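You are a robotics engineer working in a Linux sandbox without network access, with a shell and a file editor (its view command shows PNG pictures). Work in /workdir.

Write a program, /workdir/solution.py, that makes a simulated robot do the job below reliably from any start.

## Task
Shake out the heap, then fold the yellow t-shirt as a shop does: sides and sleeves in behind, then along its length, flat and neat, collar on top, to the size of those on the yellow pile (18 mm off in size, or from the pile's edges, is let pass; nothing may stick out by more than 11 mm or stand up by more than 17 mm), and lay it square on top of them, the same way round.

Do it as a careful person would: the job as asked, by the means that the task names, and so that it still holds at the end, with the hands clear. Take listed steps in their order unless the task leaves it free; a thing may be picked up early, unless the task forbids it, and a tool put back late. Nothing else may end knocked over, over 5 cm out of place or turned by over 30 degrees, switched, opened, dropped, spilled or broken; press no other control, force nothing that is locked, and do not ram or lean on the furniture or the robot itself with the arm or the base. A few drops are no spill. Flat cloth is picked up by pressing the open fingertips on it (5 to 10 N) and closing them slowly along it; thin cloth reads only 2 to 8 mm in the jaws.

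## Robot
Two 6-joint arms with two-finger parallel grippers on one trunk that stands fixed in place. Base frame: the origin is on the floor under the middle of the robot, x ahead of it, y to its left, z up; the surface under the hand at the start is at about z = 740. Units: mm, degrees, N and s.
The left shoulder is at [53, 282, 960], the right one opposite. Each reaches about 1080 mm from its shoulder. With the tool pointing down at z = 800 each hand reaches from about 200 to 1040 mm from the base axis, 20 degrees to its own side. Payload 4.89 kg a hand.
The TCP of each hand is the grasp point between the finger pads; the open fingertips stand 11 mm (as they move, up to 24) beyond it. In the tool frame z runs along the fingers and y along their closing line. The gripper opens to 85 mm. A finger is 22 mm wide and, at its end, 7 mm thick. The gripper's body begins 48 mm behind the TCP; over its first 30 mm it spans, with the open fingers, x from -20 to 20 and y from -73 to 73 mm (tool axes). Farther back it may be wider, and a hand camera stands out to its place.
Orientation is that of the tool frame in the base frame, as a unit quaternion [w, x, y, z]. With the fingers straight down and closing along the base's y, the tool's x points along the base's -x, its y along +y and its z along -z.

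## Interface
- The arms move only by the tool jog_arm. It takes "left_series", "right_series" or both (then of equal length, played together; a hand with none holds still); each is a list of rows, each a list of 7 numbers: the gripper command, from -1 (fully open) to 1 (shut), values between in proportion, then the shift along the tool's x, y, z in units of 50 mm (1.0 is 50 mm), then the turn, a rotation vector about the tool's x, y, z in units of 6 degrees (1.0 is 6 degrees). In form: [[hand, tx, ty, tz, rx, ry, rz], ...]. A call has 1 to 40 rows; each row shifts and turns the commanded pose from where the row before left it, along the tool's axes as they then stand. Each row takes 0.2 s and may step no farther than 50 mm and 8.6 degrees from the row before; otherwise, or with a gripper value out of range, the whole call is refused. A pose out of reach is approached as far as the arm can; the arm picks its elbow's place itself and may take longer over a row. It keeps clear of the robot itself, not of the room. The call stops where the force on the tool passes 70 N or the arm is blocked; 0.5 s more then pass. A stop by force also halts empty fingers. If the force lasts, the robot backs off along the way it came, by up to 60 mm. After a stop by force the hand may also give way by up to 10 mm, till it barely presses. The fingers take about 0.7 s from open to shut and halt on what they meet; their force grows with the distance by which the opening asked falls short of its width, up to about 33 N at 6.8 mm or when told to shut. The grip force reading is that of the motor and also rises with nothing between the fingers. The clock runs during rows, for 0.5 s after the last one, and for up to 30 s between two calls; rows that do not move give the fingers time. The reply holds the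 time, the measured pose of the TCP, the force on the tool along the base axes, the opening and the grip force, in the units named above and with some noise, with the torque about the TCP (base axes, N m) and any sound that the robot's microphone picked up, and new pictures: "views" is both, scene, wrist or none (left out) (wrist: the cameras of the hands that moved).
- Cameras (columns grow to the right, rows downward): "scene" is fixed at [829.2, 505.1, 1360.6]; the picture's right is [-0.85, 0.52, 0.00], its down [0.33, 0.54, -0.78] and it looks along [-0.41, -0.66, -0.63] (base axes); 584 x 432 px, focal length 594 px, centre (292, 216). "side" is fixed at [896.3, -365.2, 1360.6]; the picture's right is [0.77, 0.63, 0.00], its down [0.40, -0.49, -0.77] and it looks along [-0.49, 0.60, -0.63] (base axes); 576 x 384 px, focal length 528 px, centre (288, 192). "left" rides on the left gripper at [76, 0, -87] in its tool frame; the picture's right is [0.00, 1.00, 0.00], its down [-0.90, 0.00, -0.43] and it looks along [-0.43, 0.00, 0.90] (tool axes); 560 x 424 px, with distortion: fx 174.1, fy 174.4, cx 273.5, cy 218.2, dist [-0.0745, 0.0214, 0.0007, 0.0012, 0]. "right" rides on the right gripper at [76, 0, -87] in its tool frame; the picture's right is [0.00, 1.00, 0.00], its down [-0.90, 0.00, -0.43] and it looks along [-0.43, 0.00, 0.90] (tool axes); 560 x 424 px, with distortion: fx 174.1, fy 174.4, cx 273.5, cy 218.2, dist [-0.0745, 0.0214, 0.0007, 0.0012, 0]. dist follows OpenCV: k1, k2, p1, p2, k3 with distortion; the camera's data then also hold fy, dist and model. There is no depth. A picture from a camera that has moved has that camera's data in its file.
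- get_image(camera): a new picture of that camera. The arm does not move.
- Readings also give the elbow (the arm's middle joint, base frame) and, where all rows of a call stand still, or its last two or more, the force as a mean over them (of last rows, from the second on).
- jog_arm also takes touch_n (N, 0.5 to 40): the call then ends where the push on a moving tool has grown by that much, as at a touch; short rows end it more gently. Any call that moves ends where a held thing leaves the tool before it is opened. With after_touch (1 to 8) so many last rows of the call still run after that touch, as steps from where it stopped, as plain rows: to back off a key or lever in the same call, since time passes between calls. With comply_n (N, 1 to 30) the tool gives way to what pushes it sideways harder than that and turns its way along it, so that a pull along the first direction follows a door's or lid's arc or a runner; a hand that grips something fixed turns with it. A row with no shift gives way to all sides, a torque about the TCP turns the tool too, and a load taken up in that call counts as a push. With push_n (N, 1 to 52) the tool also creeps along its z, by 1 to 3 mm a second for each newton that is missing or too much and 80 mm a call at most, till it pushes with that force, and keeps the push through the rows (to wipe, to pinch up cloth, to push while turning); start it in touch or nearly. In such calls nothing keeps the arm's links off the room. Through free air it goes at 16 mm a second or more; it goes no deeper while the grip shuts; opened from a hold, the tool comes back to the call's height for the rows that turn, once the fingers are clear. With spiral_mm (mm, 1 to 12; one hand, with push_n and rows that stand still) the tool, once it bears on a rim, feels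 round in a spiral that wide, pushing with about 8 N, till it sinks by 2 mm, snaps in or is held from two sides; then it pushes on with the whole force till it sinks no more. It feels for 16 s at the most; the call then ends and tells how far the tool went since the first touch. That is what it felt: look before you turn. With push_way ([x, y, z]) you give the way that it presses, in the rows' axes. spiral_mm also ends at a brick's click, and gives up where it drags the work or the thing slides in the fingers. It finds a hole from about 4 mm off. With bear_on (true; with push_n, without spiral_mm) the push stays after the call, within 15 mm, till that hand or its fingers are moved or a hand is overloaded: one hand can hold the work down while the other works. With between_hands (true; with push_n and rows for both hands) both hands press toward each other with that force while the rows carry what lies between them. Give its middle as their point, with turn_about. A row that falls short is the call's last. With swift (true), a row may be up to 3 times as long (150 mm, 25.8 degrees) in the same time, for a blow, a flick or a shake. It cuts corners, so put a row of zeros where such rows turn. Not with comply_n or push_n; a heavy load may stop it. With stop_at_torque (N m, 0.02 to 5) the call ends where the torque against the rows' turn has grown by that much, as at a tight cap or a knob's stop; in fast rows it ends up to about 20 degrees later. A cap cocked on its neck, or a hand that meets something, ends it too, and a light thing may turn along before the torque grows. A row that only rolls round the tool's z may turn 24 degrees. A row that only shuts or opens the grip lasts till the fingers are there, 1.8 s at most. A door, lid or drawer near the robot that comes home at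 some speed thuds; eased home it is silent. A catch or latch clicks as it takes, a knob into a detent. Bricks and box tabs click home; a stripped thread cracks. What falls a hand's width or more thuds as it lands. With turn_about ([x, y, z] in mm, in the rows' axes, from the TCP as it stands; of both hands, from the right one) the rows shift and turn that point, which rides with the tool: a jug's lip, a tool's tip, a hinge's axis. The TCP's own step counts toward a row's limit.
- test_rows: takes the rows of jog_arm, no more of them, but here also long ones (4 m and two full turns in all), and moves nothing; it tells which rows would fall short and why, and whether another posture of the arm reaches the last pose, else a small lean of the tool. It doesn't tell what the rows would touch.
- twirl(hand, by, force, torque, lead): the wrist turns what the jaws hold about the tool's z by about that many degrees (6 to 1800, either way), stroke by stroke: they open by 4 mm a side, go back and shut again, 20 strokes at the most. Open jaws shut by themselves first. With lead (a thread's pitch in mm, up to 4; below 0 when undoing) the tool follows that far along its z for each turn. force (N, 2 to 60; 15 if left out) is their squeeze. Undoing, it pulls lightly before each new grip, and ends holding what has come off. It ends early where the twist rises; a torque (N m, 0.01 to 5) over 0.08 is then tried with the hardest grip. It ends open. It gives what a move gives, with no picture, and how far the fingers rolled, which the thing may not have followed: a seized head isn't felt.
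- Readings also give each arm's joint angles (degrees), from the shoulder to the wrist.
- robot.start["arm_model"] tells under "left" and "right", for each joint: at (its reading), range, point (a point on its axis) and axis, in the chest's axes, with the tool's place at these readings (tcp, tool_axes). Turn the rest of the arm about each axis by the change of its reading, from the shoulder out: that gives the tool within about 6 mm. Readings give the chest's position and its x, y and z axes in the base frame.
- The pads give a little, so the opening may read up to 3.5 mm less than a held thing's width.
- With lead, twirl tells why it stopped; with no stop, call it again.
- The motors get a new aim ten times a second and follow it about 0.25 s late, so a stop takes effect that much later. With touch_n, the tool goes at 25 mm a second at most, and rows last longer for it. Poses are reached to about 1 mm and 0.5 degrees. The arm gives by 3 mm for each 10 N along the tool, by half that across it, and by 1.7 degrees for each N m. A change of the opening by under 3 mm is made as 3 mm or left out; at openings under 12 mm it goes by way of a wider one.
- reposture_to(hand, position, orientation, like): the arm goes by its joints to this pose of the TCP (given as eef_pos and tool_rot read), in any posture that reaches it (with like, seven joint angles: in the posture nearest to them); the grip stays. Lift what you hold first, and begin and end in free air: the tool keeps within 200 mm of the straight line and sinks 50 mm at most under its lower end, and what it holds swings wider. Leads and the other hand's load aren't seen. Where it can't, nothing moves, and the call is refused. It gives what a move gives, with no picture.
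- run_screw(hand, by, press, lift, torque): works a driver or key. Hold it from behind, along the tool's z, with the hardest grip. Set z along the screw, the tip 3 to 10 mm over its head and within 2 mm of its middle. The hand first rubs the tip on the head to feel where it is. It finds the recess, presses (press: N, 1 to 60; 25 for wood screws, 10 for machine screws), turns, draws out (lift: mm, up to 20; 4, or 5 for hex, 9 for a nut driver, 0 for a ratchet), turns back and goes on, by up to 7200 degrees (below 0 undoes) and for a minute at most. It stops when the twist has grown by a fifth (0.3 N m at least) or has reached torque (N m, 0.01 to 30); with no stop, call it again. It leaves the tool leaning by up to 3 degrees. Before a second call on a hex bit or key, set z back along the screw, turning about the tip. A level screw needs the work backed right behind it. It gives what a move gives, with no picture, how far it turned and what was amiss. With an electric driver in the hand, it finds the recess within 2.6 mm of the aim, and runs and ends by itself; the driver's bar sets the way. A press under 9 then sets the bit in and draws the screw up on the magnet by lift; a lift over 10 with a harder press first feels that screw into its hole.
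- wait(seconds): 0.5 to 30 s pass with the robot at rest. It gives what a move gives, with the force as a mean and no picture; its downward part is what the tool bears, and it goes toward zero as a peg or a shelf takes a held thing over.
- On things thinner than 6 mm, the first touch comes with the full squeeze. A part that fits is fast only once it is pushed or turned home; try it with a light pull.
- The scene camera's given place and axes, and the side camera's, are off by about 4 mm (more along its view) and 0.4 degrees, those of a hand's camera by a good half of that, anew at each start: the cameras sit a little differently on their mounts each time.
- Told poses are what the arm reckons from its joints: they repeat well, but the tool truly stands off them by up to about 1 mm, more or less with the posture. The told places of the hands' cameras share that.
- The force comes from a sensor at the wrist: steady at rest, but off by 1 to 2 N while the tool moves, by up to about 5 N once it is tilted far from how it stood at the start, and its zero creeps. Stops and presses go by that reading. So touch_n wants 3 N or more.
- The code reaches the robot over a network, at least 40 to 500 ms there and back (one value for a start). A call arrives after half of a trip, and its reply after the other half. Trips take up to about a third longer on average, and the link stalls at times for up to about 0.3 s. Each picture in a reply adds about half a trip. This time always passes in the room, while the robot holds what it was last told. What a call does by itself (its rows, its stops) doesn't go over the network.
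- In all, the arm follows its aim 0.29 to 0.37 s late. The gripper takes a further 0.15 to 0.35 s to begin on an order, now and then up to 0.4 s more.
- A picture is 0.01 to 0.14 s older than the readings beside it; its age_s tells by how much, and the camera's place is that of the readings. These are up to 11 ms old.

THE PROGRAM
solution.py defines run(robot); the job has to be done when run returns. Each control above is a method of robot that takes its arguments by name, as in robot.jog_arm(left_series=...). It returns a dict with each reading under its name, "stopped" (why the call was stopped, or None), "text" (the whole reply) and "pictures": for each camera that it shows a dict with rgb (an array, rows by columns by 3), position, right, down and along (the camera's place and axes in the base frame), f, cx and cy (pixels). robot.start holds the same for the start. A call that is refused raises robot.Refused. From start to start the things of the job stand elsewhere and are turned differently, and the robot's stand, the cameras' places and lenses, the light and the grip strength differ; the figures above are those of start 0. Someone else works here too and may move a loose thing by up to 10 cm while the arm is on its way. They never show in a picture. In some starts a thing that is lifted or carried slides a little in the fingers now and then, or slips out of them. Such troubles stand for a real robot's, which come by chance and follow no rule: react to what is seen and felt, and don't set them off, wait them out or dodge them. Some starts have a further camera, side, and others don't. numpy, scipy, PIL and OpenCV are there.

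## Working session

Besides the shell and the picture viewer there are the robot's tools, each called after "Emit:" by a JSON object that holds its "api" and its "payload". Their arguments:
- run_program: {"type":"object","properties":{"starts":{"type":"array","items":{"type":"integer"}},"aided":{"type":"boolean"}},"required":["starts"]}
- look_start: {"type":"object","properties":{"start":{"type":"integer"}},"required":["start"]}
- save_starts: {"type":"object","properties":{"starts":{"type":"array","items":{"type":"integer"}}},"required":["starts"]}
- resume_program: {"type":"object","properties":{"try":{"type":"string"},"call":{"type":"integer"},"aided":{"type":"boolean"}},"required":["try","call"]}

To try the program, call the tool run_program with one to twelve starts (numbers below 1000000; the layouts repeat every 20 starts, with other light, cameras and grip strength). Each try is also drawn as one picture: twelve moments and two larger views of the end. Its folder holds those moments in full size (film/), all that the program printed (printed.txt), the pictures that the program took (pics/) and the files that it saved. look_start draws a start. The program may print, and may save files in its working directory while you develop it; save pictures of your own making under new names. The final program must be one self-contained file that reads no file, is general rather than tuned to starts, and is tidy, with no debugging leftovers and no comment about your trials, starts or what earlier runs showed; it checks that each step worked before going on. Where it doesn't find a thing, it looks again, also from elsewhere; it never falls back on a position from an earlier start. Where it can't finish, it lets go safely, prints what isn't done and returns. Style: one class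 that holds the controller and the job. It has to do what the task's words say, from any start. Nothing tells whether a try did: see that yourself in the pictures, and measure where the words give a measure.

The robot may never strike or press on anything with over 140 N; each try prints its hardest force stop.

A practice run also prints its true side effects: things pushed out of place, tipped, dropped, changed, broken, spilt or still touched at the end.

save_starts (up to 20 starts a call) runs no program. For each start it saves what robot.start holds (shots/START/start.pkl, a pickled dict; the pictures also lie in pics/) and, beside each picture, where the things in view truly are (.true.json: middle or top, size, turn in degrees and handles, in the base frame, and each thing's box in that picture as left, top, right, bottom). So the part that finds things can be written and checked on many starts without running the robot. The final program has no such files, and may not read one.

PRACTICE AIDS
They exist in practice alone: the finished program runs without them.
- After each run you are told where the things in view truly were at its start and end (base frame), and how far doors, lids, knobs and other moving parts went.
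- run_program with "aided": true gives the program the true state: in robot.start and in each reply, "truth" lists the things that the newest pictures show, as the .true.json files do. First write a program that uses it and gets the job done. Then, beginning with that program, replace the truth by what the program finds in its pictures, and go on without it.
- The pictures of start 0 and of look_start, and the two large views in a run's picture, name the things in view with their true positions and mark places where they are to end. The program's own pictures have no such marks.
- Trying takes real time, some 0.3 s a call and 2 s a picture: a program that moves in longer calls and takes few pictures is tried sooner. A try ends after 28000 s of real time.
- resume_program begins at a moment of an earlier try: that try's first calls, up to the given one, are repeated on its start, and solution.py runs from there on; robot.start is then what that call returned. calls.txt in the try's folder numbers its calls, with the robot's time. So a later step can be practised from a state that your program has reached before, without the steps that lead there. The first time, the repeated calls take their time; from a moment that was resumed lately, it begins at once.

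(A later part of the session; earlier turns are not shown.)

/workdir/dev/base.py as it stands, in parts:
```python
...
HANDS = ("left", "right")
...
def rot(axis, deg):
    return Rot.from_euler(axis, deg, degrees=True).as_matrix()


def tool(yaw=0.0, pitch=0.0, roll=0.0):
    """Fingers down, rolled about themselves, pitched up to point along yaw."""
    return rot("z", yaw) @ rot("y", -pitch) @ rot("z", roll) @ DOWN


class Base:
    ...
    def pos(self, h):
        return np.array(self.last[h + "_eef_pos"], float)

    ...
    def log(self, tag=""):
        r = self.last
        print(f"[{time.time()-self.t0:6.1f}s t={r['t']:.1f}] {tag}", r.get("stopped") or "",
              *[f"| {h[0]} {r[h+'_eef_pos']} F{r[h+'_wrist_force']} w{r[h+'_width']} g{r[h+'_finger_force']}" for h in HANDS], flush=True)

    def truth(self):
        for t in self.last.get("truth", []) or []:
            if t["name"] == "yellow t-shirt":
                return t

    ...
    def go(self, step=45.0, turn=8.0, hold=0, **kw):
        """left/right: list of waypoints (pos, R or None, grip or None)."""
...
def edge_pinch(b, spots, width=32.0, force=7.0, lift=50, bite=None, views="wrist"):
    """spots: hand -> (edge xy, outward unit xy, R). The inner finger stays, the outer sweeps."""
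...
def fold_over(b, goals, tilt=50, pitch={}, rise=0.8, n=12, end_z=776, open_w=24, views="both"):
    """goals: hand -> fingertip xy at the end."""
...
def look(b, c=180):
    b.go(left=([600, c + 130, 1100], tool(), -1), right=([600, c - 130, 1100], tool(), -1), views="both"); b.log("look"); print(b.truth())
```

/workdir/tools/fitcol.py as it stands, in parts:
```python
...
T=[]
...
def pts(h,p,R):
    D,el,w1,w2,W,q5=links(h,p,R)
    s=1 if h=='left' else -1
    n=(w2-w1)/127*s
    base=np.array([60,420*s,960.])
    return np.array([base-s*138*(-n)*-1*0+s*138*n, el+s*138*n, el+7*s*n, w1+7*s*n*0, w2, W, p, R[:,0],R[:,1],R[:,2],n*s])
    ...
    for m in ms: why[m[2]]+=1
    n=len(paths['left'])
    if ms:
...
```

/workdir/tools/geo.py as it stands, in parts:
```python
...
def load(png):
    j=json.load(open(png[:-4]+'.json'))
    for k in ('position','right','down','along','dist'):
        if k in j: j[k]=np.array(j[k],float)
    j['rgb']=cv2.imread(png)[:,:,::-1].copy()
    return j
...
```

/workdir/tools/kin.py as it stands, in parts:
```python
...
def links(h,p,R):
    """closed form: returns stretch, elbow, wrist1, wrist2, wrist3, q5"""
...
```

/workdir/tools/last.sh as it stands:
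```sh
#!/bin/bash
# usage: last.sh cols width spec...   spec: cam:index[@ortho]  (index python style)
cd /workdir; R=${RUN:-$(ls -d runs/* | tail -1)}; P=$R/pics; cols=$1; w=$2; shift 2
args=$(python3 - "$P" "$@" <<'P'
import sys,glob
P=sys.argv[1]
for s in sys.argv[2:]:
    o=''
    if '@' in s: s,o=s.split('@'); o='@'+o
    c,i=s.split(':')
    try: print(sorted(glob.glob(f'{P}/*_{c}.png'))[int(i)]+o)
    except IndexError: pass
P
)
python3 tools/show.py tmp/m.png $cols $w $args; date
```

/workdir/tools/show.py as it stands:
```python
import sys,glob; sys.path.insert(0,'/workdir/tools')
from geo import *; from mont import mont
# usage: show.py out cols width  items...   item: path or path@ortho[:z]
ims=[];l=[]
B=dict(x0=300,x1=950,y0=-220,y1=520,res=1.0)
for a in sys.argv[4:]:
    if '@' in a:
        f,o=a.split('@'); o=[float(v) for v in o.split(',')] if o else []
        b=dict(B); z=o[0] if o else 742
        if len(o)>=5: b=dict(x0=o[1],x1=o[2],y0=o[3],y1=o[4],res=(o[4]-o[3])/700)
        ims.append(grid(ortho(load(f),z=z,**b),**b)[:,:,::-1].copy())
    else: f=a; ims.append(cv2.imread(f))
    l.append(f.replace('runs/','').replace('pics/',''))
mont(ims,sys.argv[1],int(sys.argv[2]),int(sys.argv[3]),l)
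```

```bash
cd /workdir; cat > tools/fitcol2.py <<'E'
import numpy as np,pickle
from scipy.optimize import minimize
X,Y=pickle.load(open('tmp/col.pkl','rb'))
names=['upper','elbow','fore','wA','wB','wC','grip','gripY','cam']
def caps(P):
    sh,elo,el,w1,w2,W,p,x,y,z,n=[P[:,i] for i in range(11)]
    ax=(W-w2)/100; m=(w2-w1)/127
    return [(sh,elo),(elo,el),(el,w1),(w1-10*m,w2),(w2-20*ax,W),(W-20*z,p-130*z),(p-130*z,p-10*z),(p-55*z-45*y,p-55*z+45*y),(p-100*z,p-87*z+76*x)]
def sd(a,b):
    t=np.linspace(0,1,12)[None,:,None]
    A=a[0][:,None]+t*(a[1]-a[0])[:,None]
    d=b[1]-b[0]; u=np.clip(((A-b[0][:,None])*d[:,None]).sum(-1)/(d*d).sum(-1)[:,None],0,1)
    return np.linalg.norm(A-b[0][:,None]-u[...,None]*d[:,None],axis=-1).min(1)
L,R=caps(X[:,0]),caps(X[:,1])
Dm=np.array([[np.minimum(sd(a,b),sd(b,a)) for b in R] for a in L]).transpose(2,0,1)
def gap(r): return (Dm-r[None,:,None]-r[None,None,:]).reshape(len(Y),-1).min(1)
def loss(r):
    g=gap(r); return np.logaddexp(0,np.where(Y==1,g,-g)/5).sum()+1e-3*((r-50)**2).sum()
r=minimize(loss,np.full(9,55.),method='Powell').x
print(dict(zip(names,r.round(1))))
g=gap(r)
print('collide gap pct',np.percentile(g[Y==1],[0,5,25,50,75,95,99,100]).round(1))
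print('free gap pct',np.percentile(g[Y==0],[0,1,5,25,50]).round(1))
G=(Dm-r[None,:,None]-r[None,None,:]).reshape(len(Y),-1)
import collections
print(collections.Counter([tuple(sorted((names[i//9],names[i%9]))) for i in G[Y==1].argmin(1)]))
for i in np.argsort(-g*(Y==1))[:8]: print(g[i].round(),names[G[i].argmin()//9],names[G[i].argmin()%9])
E
python3 tools/fitcol2.py
```

```text
{'upper': np.float64(44.9), 'elbow': np.float64(77.3), 'fore': np.float64(-0.4), 'wA': np.float64(-0.8), 'wB': np.float64(43.7), 'wC': np.float64(-18.3), 'grip': np.float64(-14.0), 'gripY': np.float64(9.1), 'cam': np.float64(11.1)}
collide gap pct [-18.3 -12.1  -1.5   7.   22.4  40.   45.3  59.6]
free gap pct [-81.2 -65.5 -35.4   5.7  28.4]
Counter({('wB', 'wB'): 175, ('cam', 'wB'): 64, ('gripY', 'wB'): 41, ('cam', 'gripY'): 18, ('cam', 'cam'): 6, ('elbow', 'wB'): 2, ('gripY', 'gripY'): 2, ('cam', 'grip'): 1, ('cam', 'elbow'): 1, ('grip', 'gripY'): 1, ('fore', 'wB'): 1})
60.0 wB wB
54.0 wB cam
54.0 wB gripY
45.0 gripY wB
45.0 cam elbow
45.0 fore wB
43.0 gripY grip
42.0 wB cam
```

```bash
cd /workdir; python3 - <<'E'
s=open('tools/fitcol.py').read()
a=s.index("    n=len(paths['left'])")
s=s[:a]+'''    START={'left':(np.array([550,330,1050.]),tool()),'right':(np.array([550,-150,1050.]),tool())}
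    for h in ('left','right'):
        o='right' if h=='left' else 'left'
        m=[m for m in ms if m[0]==h]
        def add(kk,y):
            d={h:pts(h,*paths[h][kk][:2]),o:pts(o,*START[o])}
            X.append([d['left'],d['right']]); Y.append(y)
        if not m: add(-1,0)
        elif 'other arm' in m[0][2] and int(m[0][1])>6: add(int(m[0][1])-1,1); add(int(m[0][1])-3,0)
print(why)
pickle.dump((np.array(X),np.array(Y)),open('tmp/col.pkl','wb')); print(len(Y),sum(Y))
'''
open('tools/fitcol_b.py','w').write(s)
E
python3 tools/fitcol_b.py; python3 tools/fitcol2.py
```

```text
1200
Counter({'the arm would meet the other arm': 324, 'joint 3 at its end (1 is at the shoulder)': 182, "the arm would meet the robot's body": 4})
2538 324
{'upper': np.float64(221.6), 'elbow': np.float64(50.0), 'fore': np.float64(49.8), 'wA': np.float64(-21.8), 'wB': np.float64(-21.9), 'wC': np.float64(-37.4), 'grip': np.float64(-12.4), 'gripY': np.float64(21.4), 'cam': np.float64(-24.2)}
collide gap pct [-69.2 -27.3   6.6  33.9  64.7 113.2 137.6 143.7]
free gap pct [-122.8  -61.4  -23.6   31.1   74.9]
Counter({('upper', 'upper'): 282, ('gripY', 'gripY'): 23, ('gripY', 'upper'): 7, ('upper', 'wB'): 4, ('grip', 'gripY'): 2, ('gripY', 'wB'): 2, ('cam', 'gripY'): 2, ('gripY', 'wC'): 1, ('cam', 'upper'): 1})
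144.0 upper upper
143.0 upper upper
141.0 upper upper
138.0 upper upper
135.0 upper upper
135.0 upper upper
134.0 upper upper
134.0 upper upper
```

```bash
cd /workdir; cat > tools/fitcol3.py <<'E'
import sys,re,glob,pickle,collections; sys.path.insert(0,'/workdir/tools')
exec(open('tools/fitcol.py').read().split('for paths,text in T:')[0])
exec(open('tools/fitcol2.py').read().split('L,R=caps')[0].split("'rb'))")[1])
r0=np.array([55,58,42,42,42,42,30,30,25.])
def gaps(A,B):
    L,R=caps(np.array(A)),caps(np.array(B))
    Dm=np.array([[np.minimum(sd(a,b),sd(b,a)) for b in R] for a in L]).transpose(2,0,1)
    G=(Dm-r0[None,:,None]-r0[None,None,:]).reshape(len(A),-1)
    return G.min(1),G.argmin(1)
c=0
for paths,text in T[:70]:
    ms=re.findall(r'(left|right) hand would fall short: row ([^(]*)\(row (\d+): ([^;]*);',text)
    A=[pts('left',*p[:2]) for p in paths['left']];B=[pts('right',*p[:2]) for p in paths['right']]
    g,i=gaps(A,B)
    ks=[int(m[2])-1 for m in ms if 'other' in m[3]]
    print([(m[0][0],m[1],m[3][-9:]) for m in ms],'end',g[-1].round(),names[i[-1]//9],names[i[-1]%9],[(g[k].round(),names[i[k]//9],names[i[k]%9]) for k in ks])
E
python3 tools/fitcol3.py | sed 's/np.float64//g'
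```

```text
1200
[('l', '39 ', 'other arm')] end -16.0 wC gripY [((-10.0), 'wC', 'gripY')]
[] end 42.0 wA wB []
[] end 67.0 gripY cam []
[('l', '32 ', 'other arm')] end -39.0 wC wC [((-21.0), 'wC', 'cam')]
[('r', '34 ', 'other arm')] end -60.0 cam wC [((-46.0), 'gripY', 'cam')]
[] end -50.0 wC wC []
[] end -49.0 wC wC []
[] end 17.0 grip grip []
[('r', '31, 32, 33, 34, 35, 36, 37, 38, 39, 40 ', 'other arm')] end -52.0 gripY grip [((-38.0), 'cam', 'gripY')]
[] end -19.0 gripY cam []
[] end -67.0 gripY wC []
[('l', '30 ', 'other arm')] end -76.0 wC wB [((-13.0), 'gripY', 'gripY')]
[('l', '36, 37, 38, 39, 40 ', 'other arm')] end -40.0 wC wC [((-15.0), 'wC', 'gripY')]
[('l', '27 ', 'other arm')] end -53.0 gripY wC [((-14.0), 'cam', 'wC')]
[('l', '21 ', 'other arm')] end -64.0 wA wB [((-8.0), 'wC', 'wC')]
[] end -22.0 wB wC []
[] end 78.0 gripY wC []
[] end 83.0 wC wB []
[] end 45.0 grip gripY []
[] end 84.0 cam wC []
[] end 46.0 wC gripY []
[('l', '26, 27, 28, 29, 30, 31, 32, 33, 34, 35, 36, 37, 38, 39, 40 ', 'shoulder)')] end 145.0 wB wC []
[] end -44.0 cam wC []
[('r', '37 ', 'other arm')] end -25.0 wC wB [((-9.0), 'wC', 'wB')]
[] end 85.0 gripY gripY []
[('l', '34, 35, 36, 37, 38, 39, 40 ', 'shoulder)')] end 162.0 wB wC []
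[('r', '24, 25, 26 ', 'other arm')] end -38.0 gripY wB [((8.0), 'gripY', 'wC')]
[] end 10.0 wC cam []
[('l', '21, 22, 23, 24, 25, 26, 27, 28, 29, 30, 31, 32, 33, 34, 35, 36, 37, 38, 39, 40 ', 'other arm'), ('r', '32, 33, 34, 35, 36, 37, 38, 39, 40 ', 'shoulder)')] end -43.0 wC grip [((-3.0), 'wC', 'wB')]
[] end 44.0 wC wB []
[] end -24.0 gripY grip []
[] end 76.0 gripY grip []
[] end -27.0 wC cam []
[] end 28.0 wB wC []
[('r', '22, 23, 24, 25, 26, 27, 28, 29, 30, 31, 32, 33, 34, 35, 36, 37, 38, 39, 40 ', 'shoulder)')] end 77.0 wB grip []
[('r', '28 ', 'other arm')] end -66.0 wB wC [((-9.0), 'wB', 'wC')]
[('r', '25, 26, 27, 28, 29, 30, 31, 32, 33, 34, 35, 36, 37, 38, 39, 40 ', 'shoulder)')] end -65.0 wB gripY []
[('l', '22, 32, 36, 37, 38, 39, 40 ', 'other arm')] end -19.0 gripY wC [((-5.0), 'cam', 'wC')]
[] end -8.0 wB wC []
[] end -5.0 wA grip []
[('r', '27, 28, 29, 30, 31, 32, 33, 34, 35, 36, 37, 38, 39, 40 ', 'shoulder)')] end -44.0 wB wC []
[] end -38.0 gripY gripY []
[('l', '35, 36, 37, 38, 39, 40 ', 'other arm')] end -20.0 wB cam [((-8.0), 'wC', 'gripY')]
[('l', '20 ', 'other arm')] end -20.0 cam wA [((-6.0), 'cam', 'wC')]
[('r', '29, 30, 31, 32, 33, 34, 35, 36, 37, 38, 39, 40 ', 'shoulder)')] end 0.0 wC wB []
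[('l', '40 ', 'other arm')] end -34.0 gripY grip [((-34.0), 'gripY', 'grip')]
[] end 39.0 gripY gripY []
[] end -43.0 gripY gripY []
[('l', '36 ', 'other arm')] end -22.0 wB wC [((-39.0), 'cam', 'grip')]
[] end 11.0 upper wC []
[('l', '33, 34, 35, 36, 37, 38, 39, 40 ', 'other arm')] end -62.0 wC wC [((-47.0), 'cam', 'gripY')]
[] end 6.0 gripY wC []
[('r', '28, 29, 30, 31, 32, 33, 34, 35, 36, 37, 38, 39, 40 ', 'shoulder)')] end -19.0 wC gripY []
[('r', '19 ', 'other arm')] end -47.0 gripY wC [((-6.0), 'wC', 'wC')]
[('l', '37, 38, 39, 40 ', 'other arm')] end -17.0 wC cam [((-10.0), 'wC', 'cam')]
[] end 4.0 wB wC []
[] end 122.0 gripY gripY []
[] end -14.0 wC wB []
[] end -53.0 cam grip []
[] end -58.0 cam wA []
[] end -34.0 gripY grip []
[] end 55.0 gripY wB []
[] end -18.0 grip grip []
[] end -33.0 gripY grip []
[] end -17.0 wB wC []
[] end 47.0 cam gripY []
[('l', '31 ', 'other arm')] end -66.0 gripY wC [((-11.0), 'gripY', 'wC')]
[('r', '25 ', 'other arm')] end -34.0 wA wB [((-11.0), 'wB', 'wC')]
[] end -55.0 gripY gripY []
[] end 9.0 grip grip []
```

```bash
cd /workdir; cat > dev/e9.py <<'E'

def run(robot):
    b = Base(robot)
    b.go(left=([760, 300, 950], tool()))
    look(b)
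    Rl, Rr = tool(0, 0, -90), tool(0, 8, 90)
    b.go(left=([780, 290, 900], Rl, 0), right=([780, 60, 900], Rr, 0))
    edge_pinch(b, {"left": ([826, 254], [1, 0], Rl), "right": ([826, 88], [1, 0], Rr)}, width=36)
    tips = {h: b.pos(h)[:2] for h in HANDS}
    fold_over(b, {h: [2 * 590 - p[0] - 8, p[1] + 6] for h, p in tips.items()}, tilt=15, rise=0.75, end_z=786, n=16)
    b.go(left=([480, 310, 1000], tool()), right=([480, 50, 1000], tool()), views="both")
    look(b)
E
cat dev/base.py dev/e9.py > solution.py
```

```text
(no output)
```

Emit:
{"api": "resume_program", "payload": {"try": "012_start10", "call": 77, "aided": true}}

```text
start 10: the program ran to its end; ended at 262 s after 10 calls; force stops 0; side effects: none; picture: runs/014_start10/film.png
truly, at the start (base frame, mm): yellow t-shirt middle [609.0, 40.0, 775.0], its own corners (two of the hem, then the upper outer ends) [[690.0, 35.0, 742.0], [614.0, 17.0, 741.0], [592.0, 138.0, 741.0], [670.0, -33.0, 744.0]], the middle of its top edge [518.0, 93.0, 741.0], 17% lying open; folded yellow t-shirt middle [588.0, -332.0, 775.0], turned -70.0 degrees; folded yellow t-shirt middle [597.0, -321.0, 754.0], turned -72.0 degrees; t-shirt tray middle [592.0, -328.0, 746.0], turned -71.0 degrees
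truly, at the end (base frame, mm): yellow t-shirt middle [475.0, 181.0, 752.0], its own corners (two of the hem, then the upper outer ends) [[346.0, 113.0, 747.0], [346.0, 202.0, 742.0], [495.0, 191.0, 762.0], [519.0, 135.0, 748.0]], the middle of its top edge [361.0, 175.0, 742.0], 29% lying open
[   5.4s t=237.9] look  | l [600.2, 309.5, 1100.2] F[0.7, 0.4, -0.9] w85.1 g0.1 | r [598.9, 49.7, 1099.8] F[0.0, -0.1, -0.2] w84.7 g0.0
{'name': 'yellow t-shirt', 'centre': [578.0, 182.0, 748.0], 'corners': [[372.0, 282.0, 752.0], [379.0, 81.0, 746.0], [825.0, 65.0, 742.0], [828.0, 276.0, 747.0]], 'top_z': 772.0, 'own_corners': [[825.0, 113.0, 754.0], [817.0, 201.0, 755.0], [496.0, 196.0, 764.0], [521.0, 137.0, 750.0]], 'lies_open': 0.56, 'neck': [361.0, 175.0, 742.0]}
[  31.2s t=246.3] pinched  | l [795.4, 253.5, 768.2] F[1.7, 0.2, 7.1] w7.0 g11.7 | r [795.7, 88.2, 768.2] F[0.9, -0.3, 7.0] w3.7 g30.9
[  61.1s t=250.8] over  | l [369.7, 258.8, 784.3] F[0.7, 0.8, 0.1] w6.7 g9.4 | r [366.2, 92.8, 781.5] F[-0.9, 0.9, -0.7] w3.3 g30.2
[  74.8s t=253.0] open  | l [369.6, 258.8, 784.1] F[0.6, 1.0, -0.3] w23.7 g0.0 | r [366.2, 92.5, 781.3] F[-1.1, 0.9, -0.8] w24.4 g0.0
[  84.4s t=255.2] back  | l [353.8, 260.3, 884.3] F[0.3, 1.0, -0.4] w23.7 g0.1 | r [343.5, 94.4, 879.8] F[-1.3, 0.6, -1.1] w24.4 g0.0
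[  90.7s t=261.4] look  | l [600.1, 309.8, 1099.6] F[0.5, 0.6, -0.7] w85.1 g0.0 | r [600.0, 49.9, 1100.1] F[-0.5, -0.3, 0.0] w85.1 g0.0
{'name': 'yellow t-shirt', 'centre': [475.0, 181.0, 752.0], 'corners': [[344.0, 274.0, 752.0], [351.0, 77.0, 748.0], [578.0, 74.0, 761.0], [569.0, 287.0, 752.0]], 'top_z': 777.0, 'own_corners': [[346.0, 113.0, 747.0], [346.0, 202.0, 742.0], [495.0, 191.0, 762.0], [519.0, 135.0, 748.0]], 'lies_open': 0.29, 'neck': [361.0, 175.0, 742.0]}
```

```bash
cd /workdir; ls runs/014_start10/pics | grep png | tr '\n' ' '; tools/last.sh 3 520 right:1@ left:-1@ right:-1@ scene:2 scene:3 scene:-1 left:2 left:3 right:-2
```

```text
118_left.png 118_right.png 118_scene.png 121_left.png 121_right.png 122_left.png 122_right.png 122_scene.png 125_left.png 125_right.png 125_scene.png 126_left.png 126_right.png 126_scene.png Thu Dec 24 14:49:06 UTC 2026
```

View /workdir/tmp/m.png

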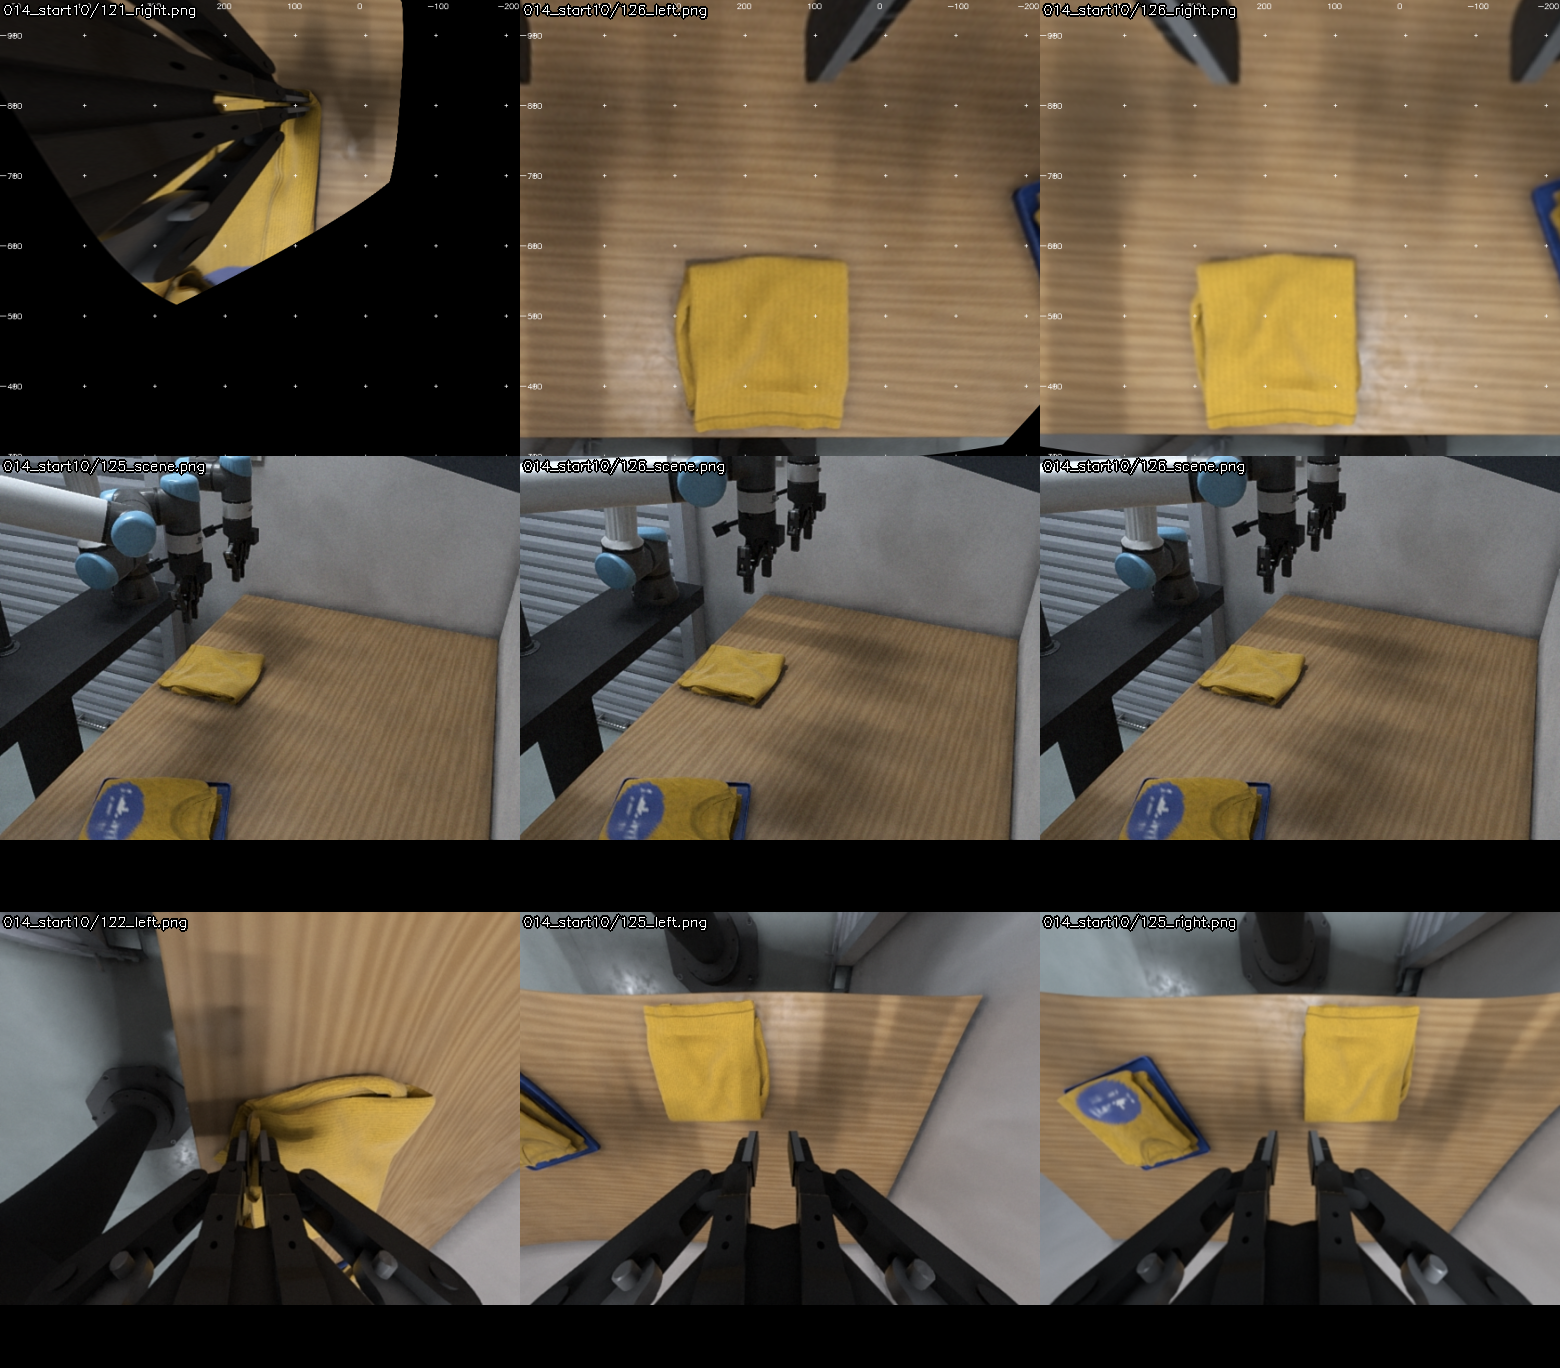

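```bash
cd /workdir; cat > tools/piles.py <<'E'
import sys; sys.path.insert(0,'/workdir/tools')
from kin import *
import json,glob
def things(s):
    allt=[]
    for f in glob.glob(f'/workdir/shots/{s}/pics/*.true.json'):
        t=json.load(open(f)); allt+= t if isinstance(t,list) else t['things']
    return allt
def pile(s): return max([x for x in things(s) if x['name'].startswith('folded')],key=lambda x:x['centre'][2])
if __name__=='__main__':
  for s in range(20):
    p=pile(s); a=np.radians(p['yaw']+90); A=np.array([np.cos(a),np.sin(a)]); B=np.array([-A[1],A[0]])
    q=np.array(p['centre'][:2])+92*A+78*B
    d=q-[60,420]; az=np.degrees(np.arctan2(d[1],d[0]))
    t1=next(t for t in range(0,80,2) if links('left',np.r_[q,815],tool(az,t))[0]<808)
    t2=next((t for t in range(0,80,2) if links('left',np.r_[q,815],tool(np.degrees(a),t))[0]<808),99)
    t3=next((t for t in range(0,80,2) if links('left',np.r_[q,815],tool(np.degrees(a)-90,t))[0]<808),99)
    print(s,p['centre'],p['yaw']+90,q.round(),round(np.hypot(*d)),'radial tilt',t1,'fwd',t2,'side',t3)
E
python3 tools/piles.py
```

```text
0 [453.0, -319.0, 775.0] -12.0 [ 559. -262.] 845 radial tilt 0 fwd 0 side 0
1 [464.0, -292.0, 775.0] -24.0 [ 580. -258.] 854 radial tilt 0 fwd 0 side 0
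2 [607.0, -213.0, 775.0] -20.0 [ 720. -171.] 886 radial tilt 0 fwd 0 side 0
3 [592.0, -295.0, 775.0] -21.0 [ 706. -255.] 934 radial tilt 6 fwd 6 side 14
4 [564.0, -412.0, 775.0] 7.0 [ 646. -323.] 946 radial tilt 10 fwd 18 side 10
5 [536.0, -289.0, 775.0] 10.0 [ 613. -196.] 828 radial tilt 0 fwd 0 side 0
6 [562.0, -319.0, 775.0] 21.0 [ 620. -213.] 845 radial tilt 0 fwd 0 side 0
7 [487.0, -304.0, 775.0] -15.0 [ 596. -252.] 860 radial tilt 0 fwd 0 side 0
8 [561.0, -363.0, 775.0] 25.0 [ 611. -253.] 870 radial tilt 0 fwd 0 side 0
9 [512.0, -320.0, 775.0] -12.0 [ 618. -263.] 882 radial tilt 0 fwd 0 side 0
10 [588.0, -332.0, 775.0] 20.0 [ 648. -227.] 874 radial tilt 0 fwd 0 side 0
11 [436.0, -336.0, 775.0] 16.0 [ 503. -236.] 791 radial tilt 0 fwd 0 side 0
12 [509.0, -353.0, 775.0] 13.0 [ 581. -256.] 854 radial tilt 0 fwd 0 side 0
13 [562.0, -200.0, 775.0] -8.0 [ 664. -136.] 821 radial tilt 0 fwd 0 side 0
14 [555.0, -209.0, 775.0] -23.0 [ 670. -173.] 851 radial tilt 0 fwd 0 side 0
15 [457.0, -290.0, 775.0] 2.0 [ 546. -209.] 795 radial tilt 0 fwd 0 side 0
16 [598.0, -388.0, 775.0] -12.0 [ 704. -331.] 989 radial tilt 20 fwd 26 side 34
17 [465.0, -268.0, 775.0] 7.0 [ 547. -179.] 772 radial tilt 0 fwd 0 side 0
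18 [517.0, -237.0, 775.0] 10.0 [ 594. -144.] 777 radial tilt 0 fwd 0 side 0
19 [618.0, -325.0, 775.0] -12.0 [ 724. -268.] 956 radial tilt 12 fwd 14 side 20
```

```bash
cd /workdir; cat > dev/e11.py <<'E'

def run(robot):
    b = Base(robot)
    Rl, Rr = tool(0, 0, -90), tool(0, 0, 90)
    b.go(left=([380, 290, 900], Rl, 0), right=([380, 60, 900], Rr, 0))
    edge_pinch(b, {"left": ([345, 256], [-1, 0], Rl), "right": ([347, 94], [-1, 0], Rr)}, width=44)
    d = np.linalg.norm(b.pos("left") - b.pos("right"))
    def both(c, yaw, s, z, pitch=0):
        a = rot("z", yaw)
        return [([*(np.array(c) + (a @ [s, k * d / 2, 0])[:2]), z], tool(yaw, pitch, -90 * k)) for k in (1, -1)]
    def seq(*w):
        w = [both(*a) for a in w]
        return dict(left=[a[0] for a in w], right=[a[1] for a in w])
    c0 = [385, 175]; P = [588, -332]; Y = 20
    b.go(**seq((c0, 0, 15, 810), (c0, 0, 130, 980), (c0, 0, 150, 1060)), step=35, views="both"); b.log("up"); print(b.truth())
    b.go(**seq((P, Y, -150, 1060)), step=40, hold=2, views="both"); b.log("over"); print(b.truth())
    b.go(**seq((P, Y, -130, 1015), (P, Y, -70, 965), (P, Y, 50, 860), (P, Y, 95, 822)), step=25, views="both"); b.log("laid"); print(b.truth())
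    b.go(left=(None, None, 0.1), right=(None, None, 0.1), views="both"); b.log("open")
    b.go(**seq((P, Y, 115, 835), (P, Y, 125, 900)), step=20, views="both")
    b.go(left=([500, 100, 1050], tool(), -1), right=([600, -332, 1050], tool(), -1), views="both"); b.log("look"); print(b.truth())
E
cat dev/base.py dev/e11.py > solution.py
```

```text
(no output)
```

Emit:
{"api": "resume_program", "payload": {"try": "014_start10", "call": 87, "aided": true}}

```text
start 10: the program ran to its end; ended at 293 s after 9 calls; force stops 0; side effects: none; picture: runs/015_start10/film.png
truly, at the start (base frame, mm): yellow t-shirt middle [609.0, 40.0, 775.0], its own corners (two of the hem, then the upper outer ends) [[690.0, 35.0, 742.0], [614.0, 17.0, 741.0], [592.0, 138.0, 741.0], [670.0, -33.0, 744.0]], the middle of its top edge [518.0, 93.0, 741.0], 17% lying open; folded yellow t-shirt middle [588.0, -332.0, 775.0], turned -70.0 degrees; folded yellow t-shirt middle [597.0, -321.0, 754.0], turned -72.0 degrees; t-shirt tray middle [592.0, -328.0, 746.0], turned -71.0 degrees
truly, at the end (base frame, mm): yellow t-shirt middle [521.0, -299.0, 781.0], its own corners (two of the hem, then the upper outer ends) [[720.0, -356.0, 824.0], [691.0, -256.0, 810.0], [450.0, -267.0, 799.0], [456.0, -343.0, 776.0]], the middle of its top edge [372.0, -214.0, 742.0], 45% lying open; folded yellow t-shirt middle [588.0, -332.0, 775.0], turned -70.0 degrees; folded yellow t-shirt middle [597.0, -321.0, 754.0], turned -72.0 degrees; t-shirt tray middle [592.0, -328.0, 746.0], turned -71.0 degrees
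[  22.0s t=269.9] pinched  | l [384.2, 255.7, 770.3] F[-1.3, 0.4, 6.5] w4.4 g30.5 | r [386.2, 94.8, 769.6] F[-1.7, 1.1, 8.0] w4.4 g30.4
[  45.6s t=273.4] up  | l [535.8, 254.8, 1057.1] F[-0.2, 0.7, -0.6] w4.4 g30.6 | r [536.9, 94.8, 1055.8] F[-0.6, 0.1, -0.5] w4.4 g30.6
{'name': 'yellow t-shirt', 'centre': [501.0, 182.0, 839.0], 'corners': [[368.0, 278.0, 746.0], [376.0, 82.0, 741.0], [553.0, 79.0, 862.0], [536.0, 287.0, 828.0]], 'top_z': 1057.0, 'own_corners': [[507.0, 100.0, 1041.0], [503.0, 228.0, 1031.0], [492.0, 189.0, 764.0], [513.0, 136.0, 765.0]], 'lies_open': 0.24, 'neck': [362.0, 175.0, 742.0]}
[  76.2s t=278.2] over  | l [421.1, -307.2, 1058.8] F[0.3, 0.3, 0.0] w4.4 g31.2 | r [472.3, -457.8, 1061.4] F[-0.2, 0.4, -0.3] w4.4 g30.7
{'name': 'yellow t-shirt', 'centre': [454.0, -316.0, 852.0], 'corners': [[322.0, -307.0, 752.0], [482.0, -478.0, 1034.0], [526.0, -190.0, 752.0], [401.0, -152.0, 742.0]], 'top_z': 1062.0, 'own_corners': [[442.0, -463.0, 1044.0], [400.0, -343.0, 1033.0], [450.0, -270.0, 798.0], [445.0, -336.0, 795.0]], 'lies_open': 0.24, 'neck': [374.0, -206.0, 742.0]}
[ 111.5s t=283.1] laid  | l [649.4, -223.6, 822.1] F[-1.3, -0.1, 1.4] w4.4 g31.0 | r [704.3, -375.9, 822.5] F[-0.7, 0.3, -0.1] w4.4 g31.0
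{'name': 'yellow t-shirt', 'centre': [520.0, -300.0, 782.0], 'corners': [[332.0, -320.0, 753.0], [713.0, -396.0, 796.0], [648.0, -204.0, 788.0], [396.0, -157.0, 742.0]], 'top_z': 840.0, 'own_corners': [[682.0, -381.0, 814.0], [633.0, -258.0, 816.0], [450.0, -267.0, 799.0], [456.0, -343.0, 777.0]], 'lies_open': 0.41, 'neck': [372.0, -214.0, 742.0]}
[ 127.3s t=285.3] open  | l [649.4, -223.5, 822.1] F[-0.7, 0.3, -0.1] w38.5 g0.0 | r [704.0, -376.0, 822.4] F[-0.5, 0.3, 0.1] w38.5 g0.1
[ 150.1s t=292.2] look  | l [500.2, 100.3, 1049.8] F[0.4, 0.8, -0.3] w85.1 g0.1 | r [600.3, -332.4, 1050.7] F[-0.4, 0.3, -0.1] w85.1 g0.0
{'name': 'yellow t-shirt', 'centre': [521.0, -299.0, 781.0], 'corners': [[332.0, -320.0, 753.0], [734.0, -390.0, 793.0], [687.0, -205.0, 792.0], [396.0, -157.0, 742.0]], 'top_z': 839.0, 'own_corners': [[720.0, -356.0, 824.0], [691.0, -256.0, 810.0], [450.0, -267.0, 799.0], [456.0, -343.0, 776.0]], 'lies_open': 0.45, 'neck': [372.0, -214.0, 742.0]}
```

```bash
cd /workdir; ls runs/015_start10/pics | grep png | tr '\n' ' '; tools/last.sh 3 520 left:0 scene:0 scene:1 scene:2 left:3 left:4 right:4 scene:-1 right:-1@800,400,780,-520,-140
```

```text
130_left.png 130_right.png 130_scene.png 133_left.png 133_right.png 134_left.png 134_right.png 134_scene.png 135_left.png 135_right.png 135_scene.png 136_left.png 136_right.png 136_scene.png 137_left.png 137_right.png 137_scene.png 138_left.png 138_right.png 138_scene.png 139_left.png 139_right.png 139_scene.png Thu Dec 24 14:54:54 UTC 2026
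```

View /workdir/tmp/m.png

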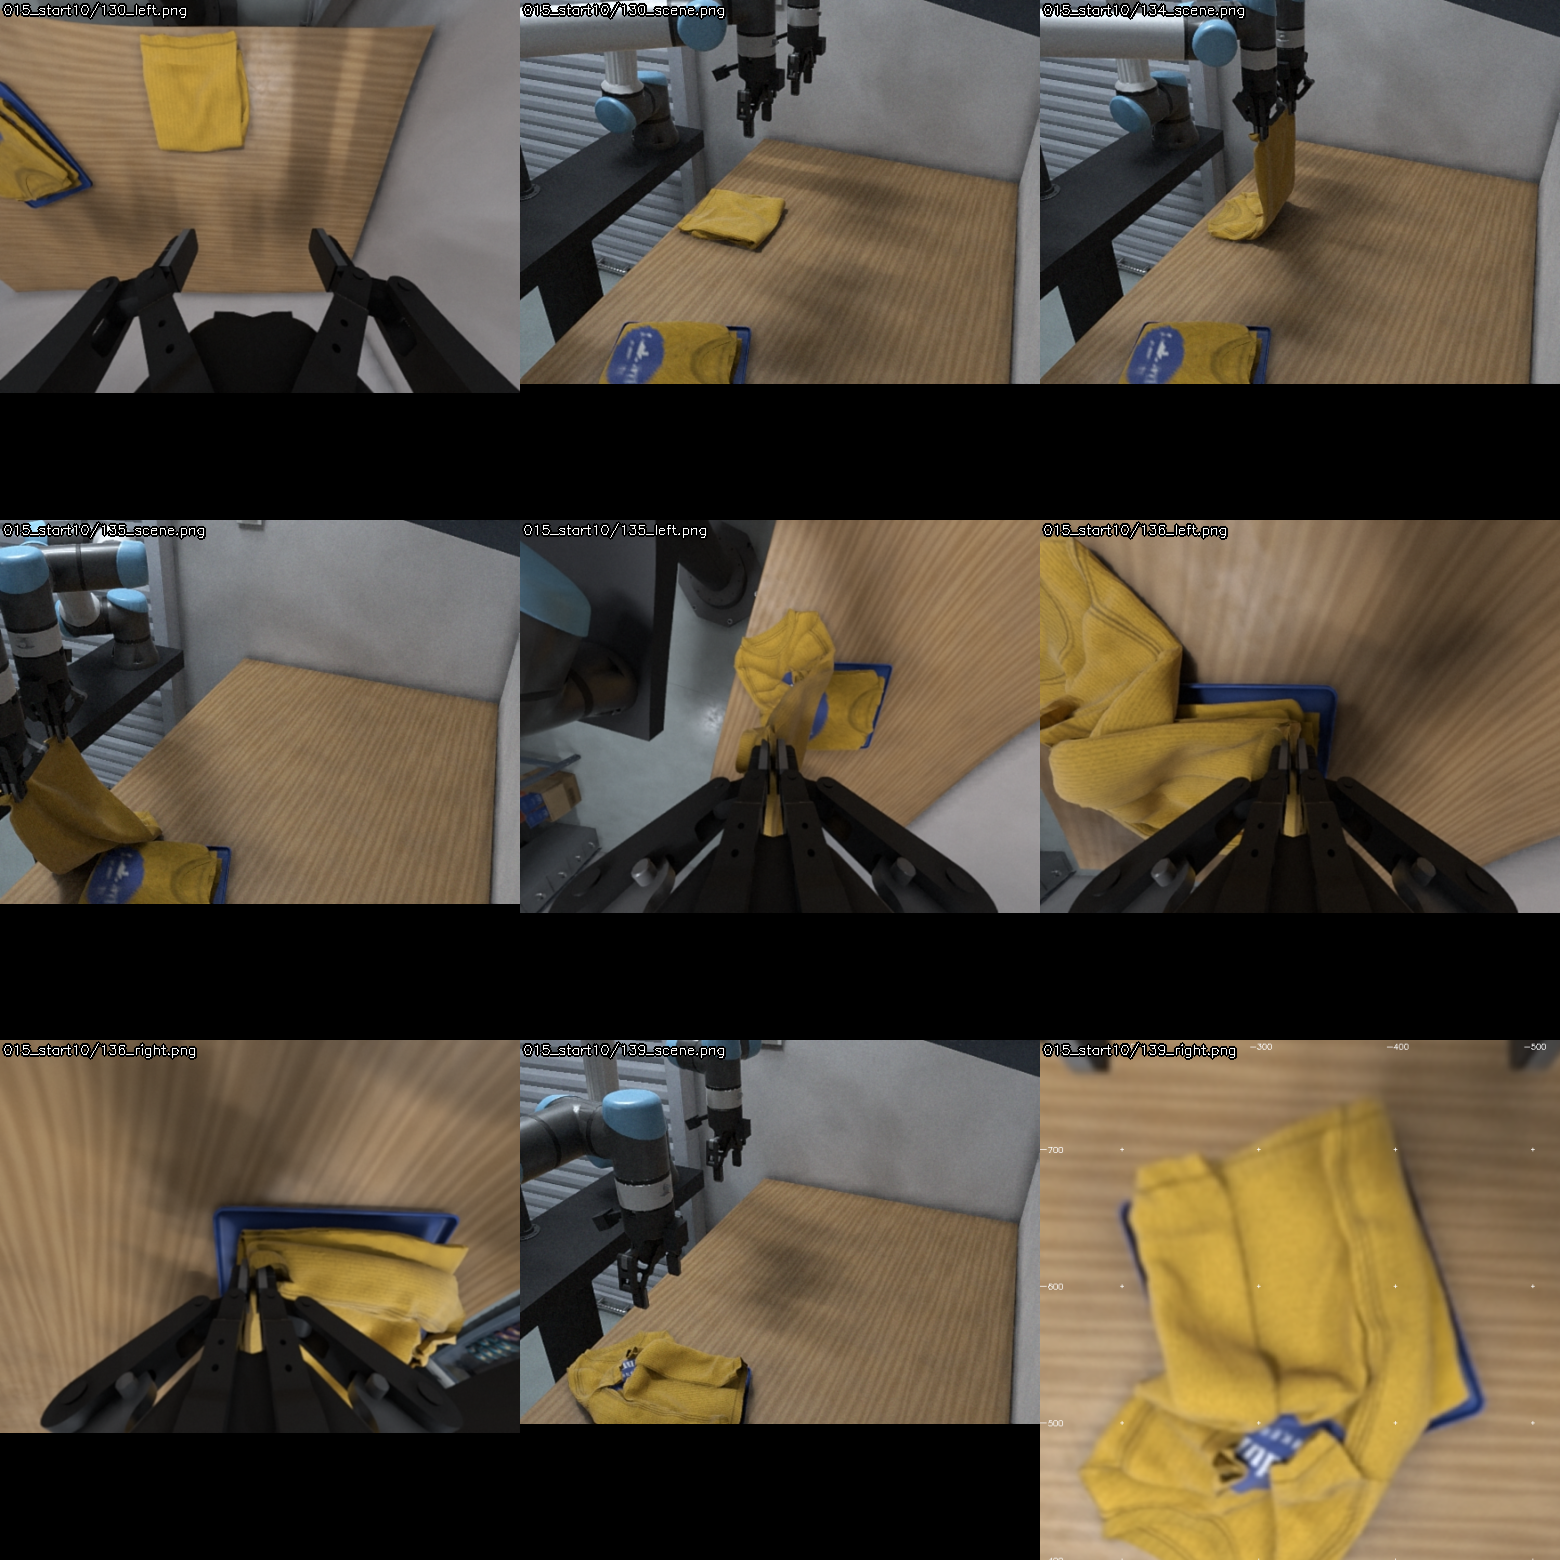

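```bash
cd /workdir; cat > dev/e12.py <<'E'

def run(robot):
    b = Base(robot)
    Rl, Rr = tool(0, 0, -90), tool(0, 0, 90)
    b.go(left=([560, 290, 900], Rl, 0), right=([560, 60, 900], Rr, 0))
    Tl, Tr = tool(0, -6, -90), tool(0, -6, 90)
    edge_pinch(b, {"left": ([576, 256], [1, 0], Tl), "right": ([580, 96], [1, 0], Tr)}, width=44, bite=36)
    d = np.linalg.norm(b.pos("left") - b.pos("right"))
    def both(c, yaw, s, z, pitch=0):
        a = rot("z", yaw)
        return [([*(np.array(c) + (a @ [s, k * d / 2, 0])[:2]), z], tool(yaw, pitch, -90 * k)) for k in (1, -1)]
    def seq(*w):
        w = [both(*a) for a in w]
        return dict(left=[a[0] for a in w], right=[a[1] for a in w])
    c0 = [545, 176]; P = [588, -332]; Y = 20
    b.go(**seq((c0, 0, -10, 820), (c0, 0, -90, 950), (c0, 0, -100, 1060)), step=35, views="both"); b.log("up"); print(b.truth())
    b.go(**seq((P, Y, 150, 1060, 15)), step=40, hold=2, views="both"); b.log("over"); print(b.truth())
    b.go(**seq((P, Y, 125, 1015, 15), (P, Y, 70, 965, 15)), step=25, views="both"); b.log("half"); print(b.truth())
    b.go(**seq((P, Y, -50, 860, 20), (P, Y, -100, 820, 25)), step=25, views="both"); b.log("laid"); print(b.truth())
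    b.go(left=(None, None, 0.1), right=(None, None, 0.1), views="both"); b.log("open")
    b.go(**seq((P, Y, -125, 850, 25), (P, Y, -130, 900, 10)), step=20, views="both")
    b.go(left=([500, 100, 1050], tool(), -1), right=([600, -332, 1050], tool(), -1), views="both"); b.log("look"); print(b.truth())
E
cat dev/base.py dev/e12.py > solution.py
```

```text
(no output)
```

Emit:
{"api": "resume_program", "payload": {"try": "014_start10", "call": 87, "aided": true}}

```text
start 10: the program ran to its end; ended at 294 s after 10 calls; force stops 0; side effects: none; picture: runs/016_start10/film.png
truly, at the start (base frame, mm): yellow t-shirt middle [609.0, 40.0, 775.0], its own corners (two of the hem, then the upper outer ends) [[690.0, 35.0, 742.0], [614.0, 17.0, 741.0], [592.0, 138.0, 741.0], [670.0, -33.0, 744.0]], the middle of its top edge [518.0, 93.0, 741.0], 17% lying open; folded yellow t-shirt middle [588.0, -332.0, 775.0], turned -70.0 degrees; folded yellow t-shirt middle [597.0, -321.0, 754.0], turned -72.0 degrees; t-shirt tray middle [592.0, -328.0, 746.0], turned -71.0 degrees
truly, at the end (base frame, mm): yellow t-shirt middle [578.0, -327.0, 797.0], its own corners (two of the hem, then the upper outer ends) [[710.0, -357.0, 797.0], [674.0, -245.0, 790.0], [576.0, -326.0, 791.0], [590.0, -354.0, 802.0]], the middle of its top edge [693.0, -279.0, 789.0], 30% lying open; folded yellow t-shirt middle [588.0, -333.0, 775.0], turned -70.0 degrees; folded yellow t-shirt middle [596.0, -321.0, 754.0], turned -72.0 degrees; t-shirt tray middle [592.0, -328.0, 746.0], turned -71.0 degrees
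       ] t: 277.9
left_eef_pos: [696.1, -199.2, 1057.9]
left_tool_rot: [0.075, 0.575, 0.808, 0.107]
left_wrist_force: [0.5, -0.4, 0.3]
left_ft_torque: [-0.2, 0.07, -0.12]
left_width: 7.8
left_finger_force: 29.6
left_joint angles: [39.0, 65.3, 0.0, 3.8, 77.1, 102.8, -32.7]
left_elbow: [356.0, 170.9, 1137.9]
left hand out of reach, approached as far as the arm can: row 14 (row 14: joint 3 at its end (1 is at
[  97.8s t=277.9] over  | l [696.1, -199.2, 1057.9] F[0.5, -0.4, 0.3] w7.8 g29.6 | r [756.3, -355.6, 1059.4] F[-1.8, 1.8, -1.2] w7.0 g16.2
{'name': 'yellow t-shirt', 'centre': [729.0, -270.0, 951.0], 'corners': [[658.0, -197.0, 849.0], [730.0, -384.0, 837.0], [776.0, -373.0, 1023.0], [701.0, -161.0, 999.0]], 'top_z': 1060.0, 'own_corners': [[741.0, -345.0, 827.0], [715.0, -233.0, 827.0], [720.0, -265.0, 951.0], [755.0, -309.0, 974.0]], 'lies_open': 0.08, 'neck': [745.0, -261.0, 826.0]}
[ 115.9s t=280.7] half  | l [627.0, -233.1, 965.0] F[-0.2, 0.5, -0.2] w7.8 g29.7 | r [681.3, -383.0, 965.5] F[-0.7, -0.1, -0.5] w7.0 g16.5
{'name': 'yellow t-shirt', 'centre': [676.0, -293.0, 862.0], 'corners': [[618.0, -201.0, 897.0], [683.0, -404.0, 920.0], [766.0, -362.0, 769.0], [684.0, -177.0, 774.0]], 'top_z': 967.0, 'own_corners': [[723.0, -353.0, 770.0], [687.0, -243.0, 764.0], [656.0, -294.0, 854.0], [688.0, -324.0, 863.0]], 'lies_open': 0.13, 'neck': [734.0, -266.0, 750.0]}
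[ 139.5s t=284.1] laid  | l [467.6, -291.7, 821.1] F[1.8, 1.0, 1.9] w8.1 g29.6 | r [521.4, -439.8, 820.5] F[0.0, 1.1, 1.3] w7.8 g17.0
{'name': 'yellow t-shirt', 'centre': [578.0, -327.0, 797.0], 'corners': [[464.0, -263.0, 818.0], [530.0, -460.0, 801.0], [722.0, -396.0, 795.0], [641.0, -190.0, 803.0]], 'top_z': 823.0, 'own_corners': [[710.0, -358.0, 797.0], [673.0, -245.0, 791.0], [576.0, -326.0, 791.0], [588.0, -355.0, 801.0]], 'lies_open': 0.28, 'neck': [690.0, -281.0, 790.0]}
[ 154.7s t=286.3] open  | l [467.3, -291.4, 820.3] F[1.1, 0.1, -0.4] w38.1 g0.0 | r [521.7, -439.8, 819.5] F[-1.4, -0.4, -0.9] w38.5 g0.0
[ 170.5s t=293.0] look  | l [500.1, 100.2, 1048.2] F[0.6, -0.1, 0.3] w85.1 g0.0 | r [599.5, -331.7, 1050.6] F[-0.2, -0.2, -0.2] w85.1 g0.1
{'name': 'yellow t-shirt', 'centre': [578.0, -327.0, 797.0], 'corners': [[447.0, -275.0, 805.0], [524.0, -462.0, 804.0], [723.0, -395.0, 794.0], [642.0, -190.0, 802.0]], 'top_z': 819.0, 'own_corners': [[710.0, -357.0, 797.0], [674.0, -245.0, 790.0], [576.0, -326.0, 791.0], [590.0, -354.0, 802.0]], 'lies_open': 0.3, 'neck': [693.0, -279.0, 789.0]}
```

```bash
cd /workdir; ls runs/016_start10/pics | grep png | tr '\n' ' '; tools/last.sh 3 520 left:1 scene:1 left:2 scene:2 scene:3 scene:4 left:5 scene:-1 right:-1@800,400,780,-520,-140
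```

```text
131_left.png 131_right.png 131_scene.png 134_left.png 134_right.png 135_left.png 135_right.png 135_scene.png 136_left.png 136_right.png 136_scene.png 137_left.png 137_right.png 137_scene.png 138_left.png 138_right.png 138_scene.png 139_left.png 139_right.png 139_scene.png 140_left.png 140_right.png 140_scene.png 141_left.png 141_right.png 141_scene.png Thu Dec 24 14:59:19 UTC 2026
```

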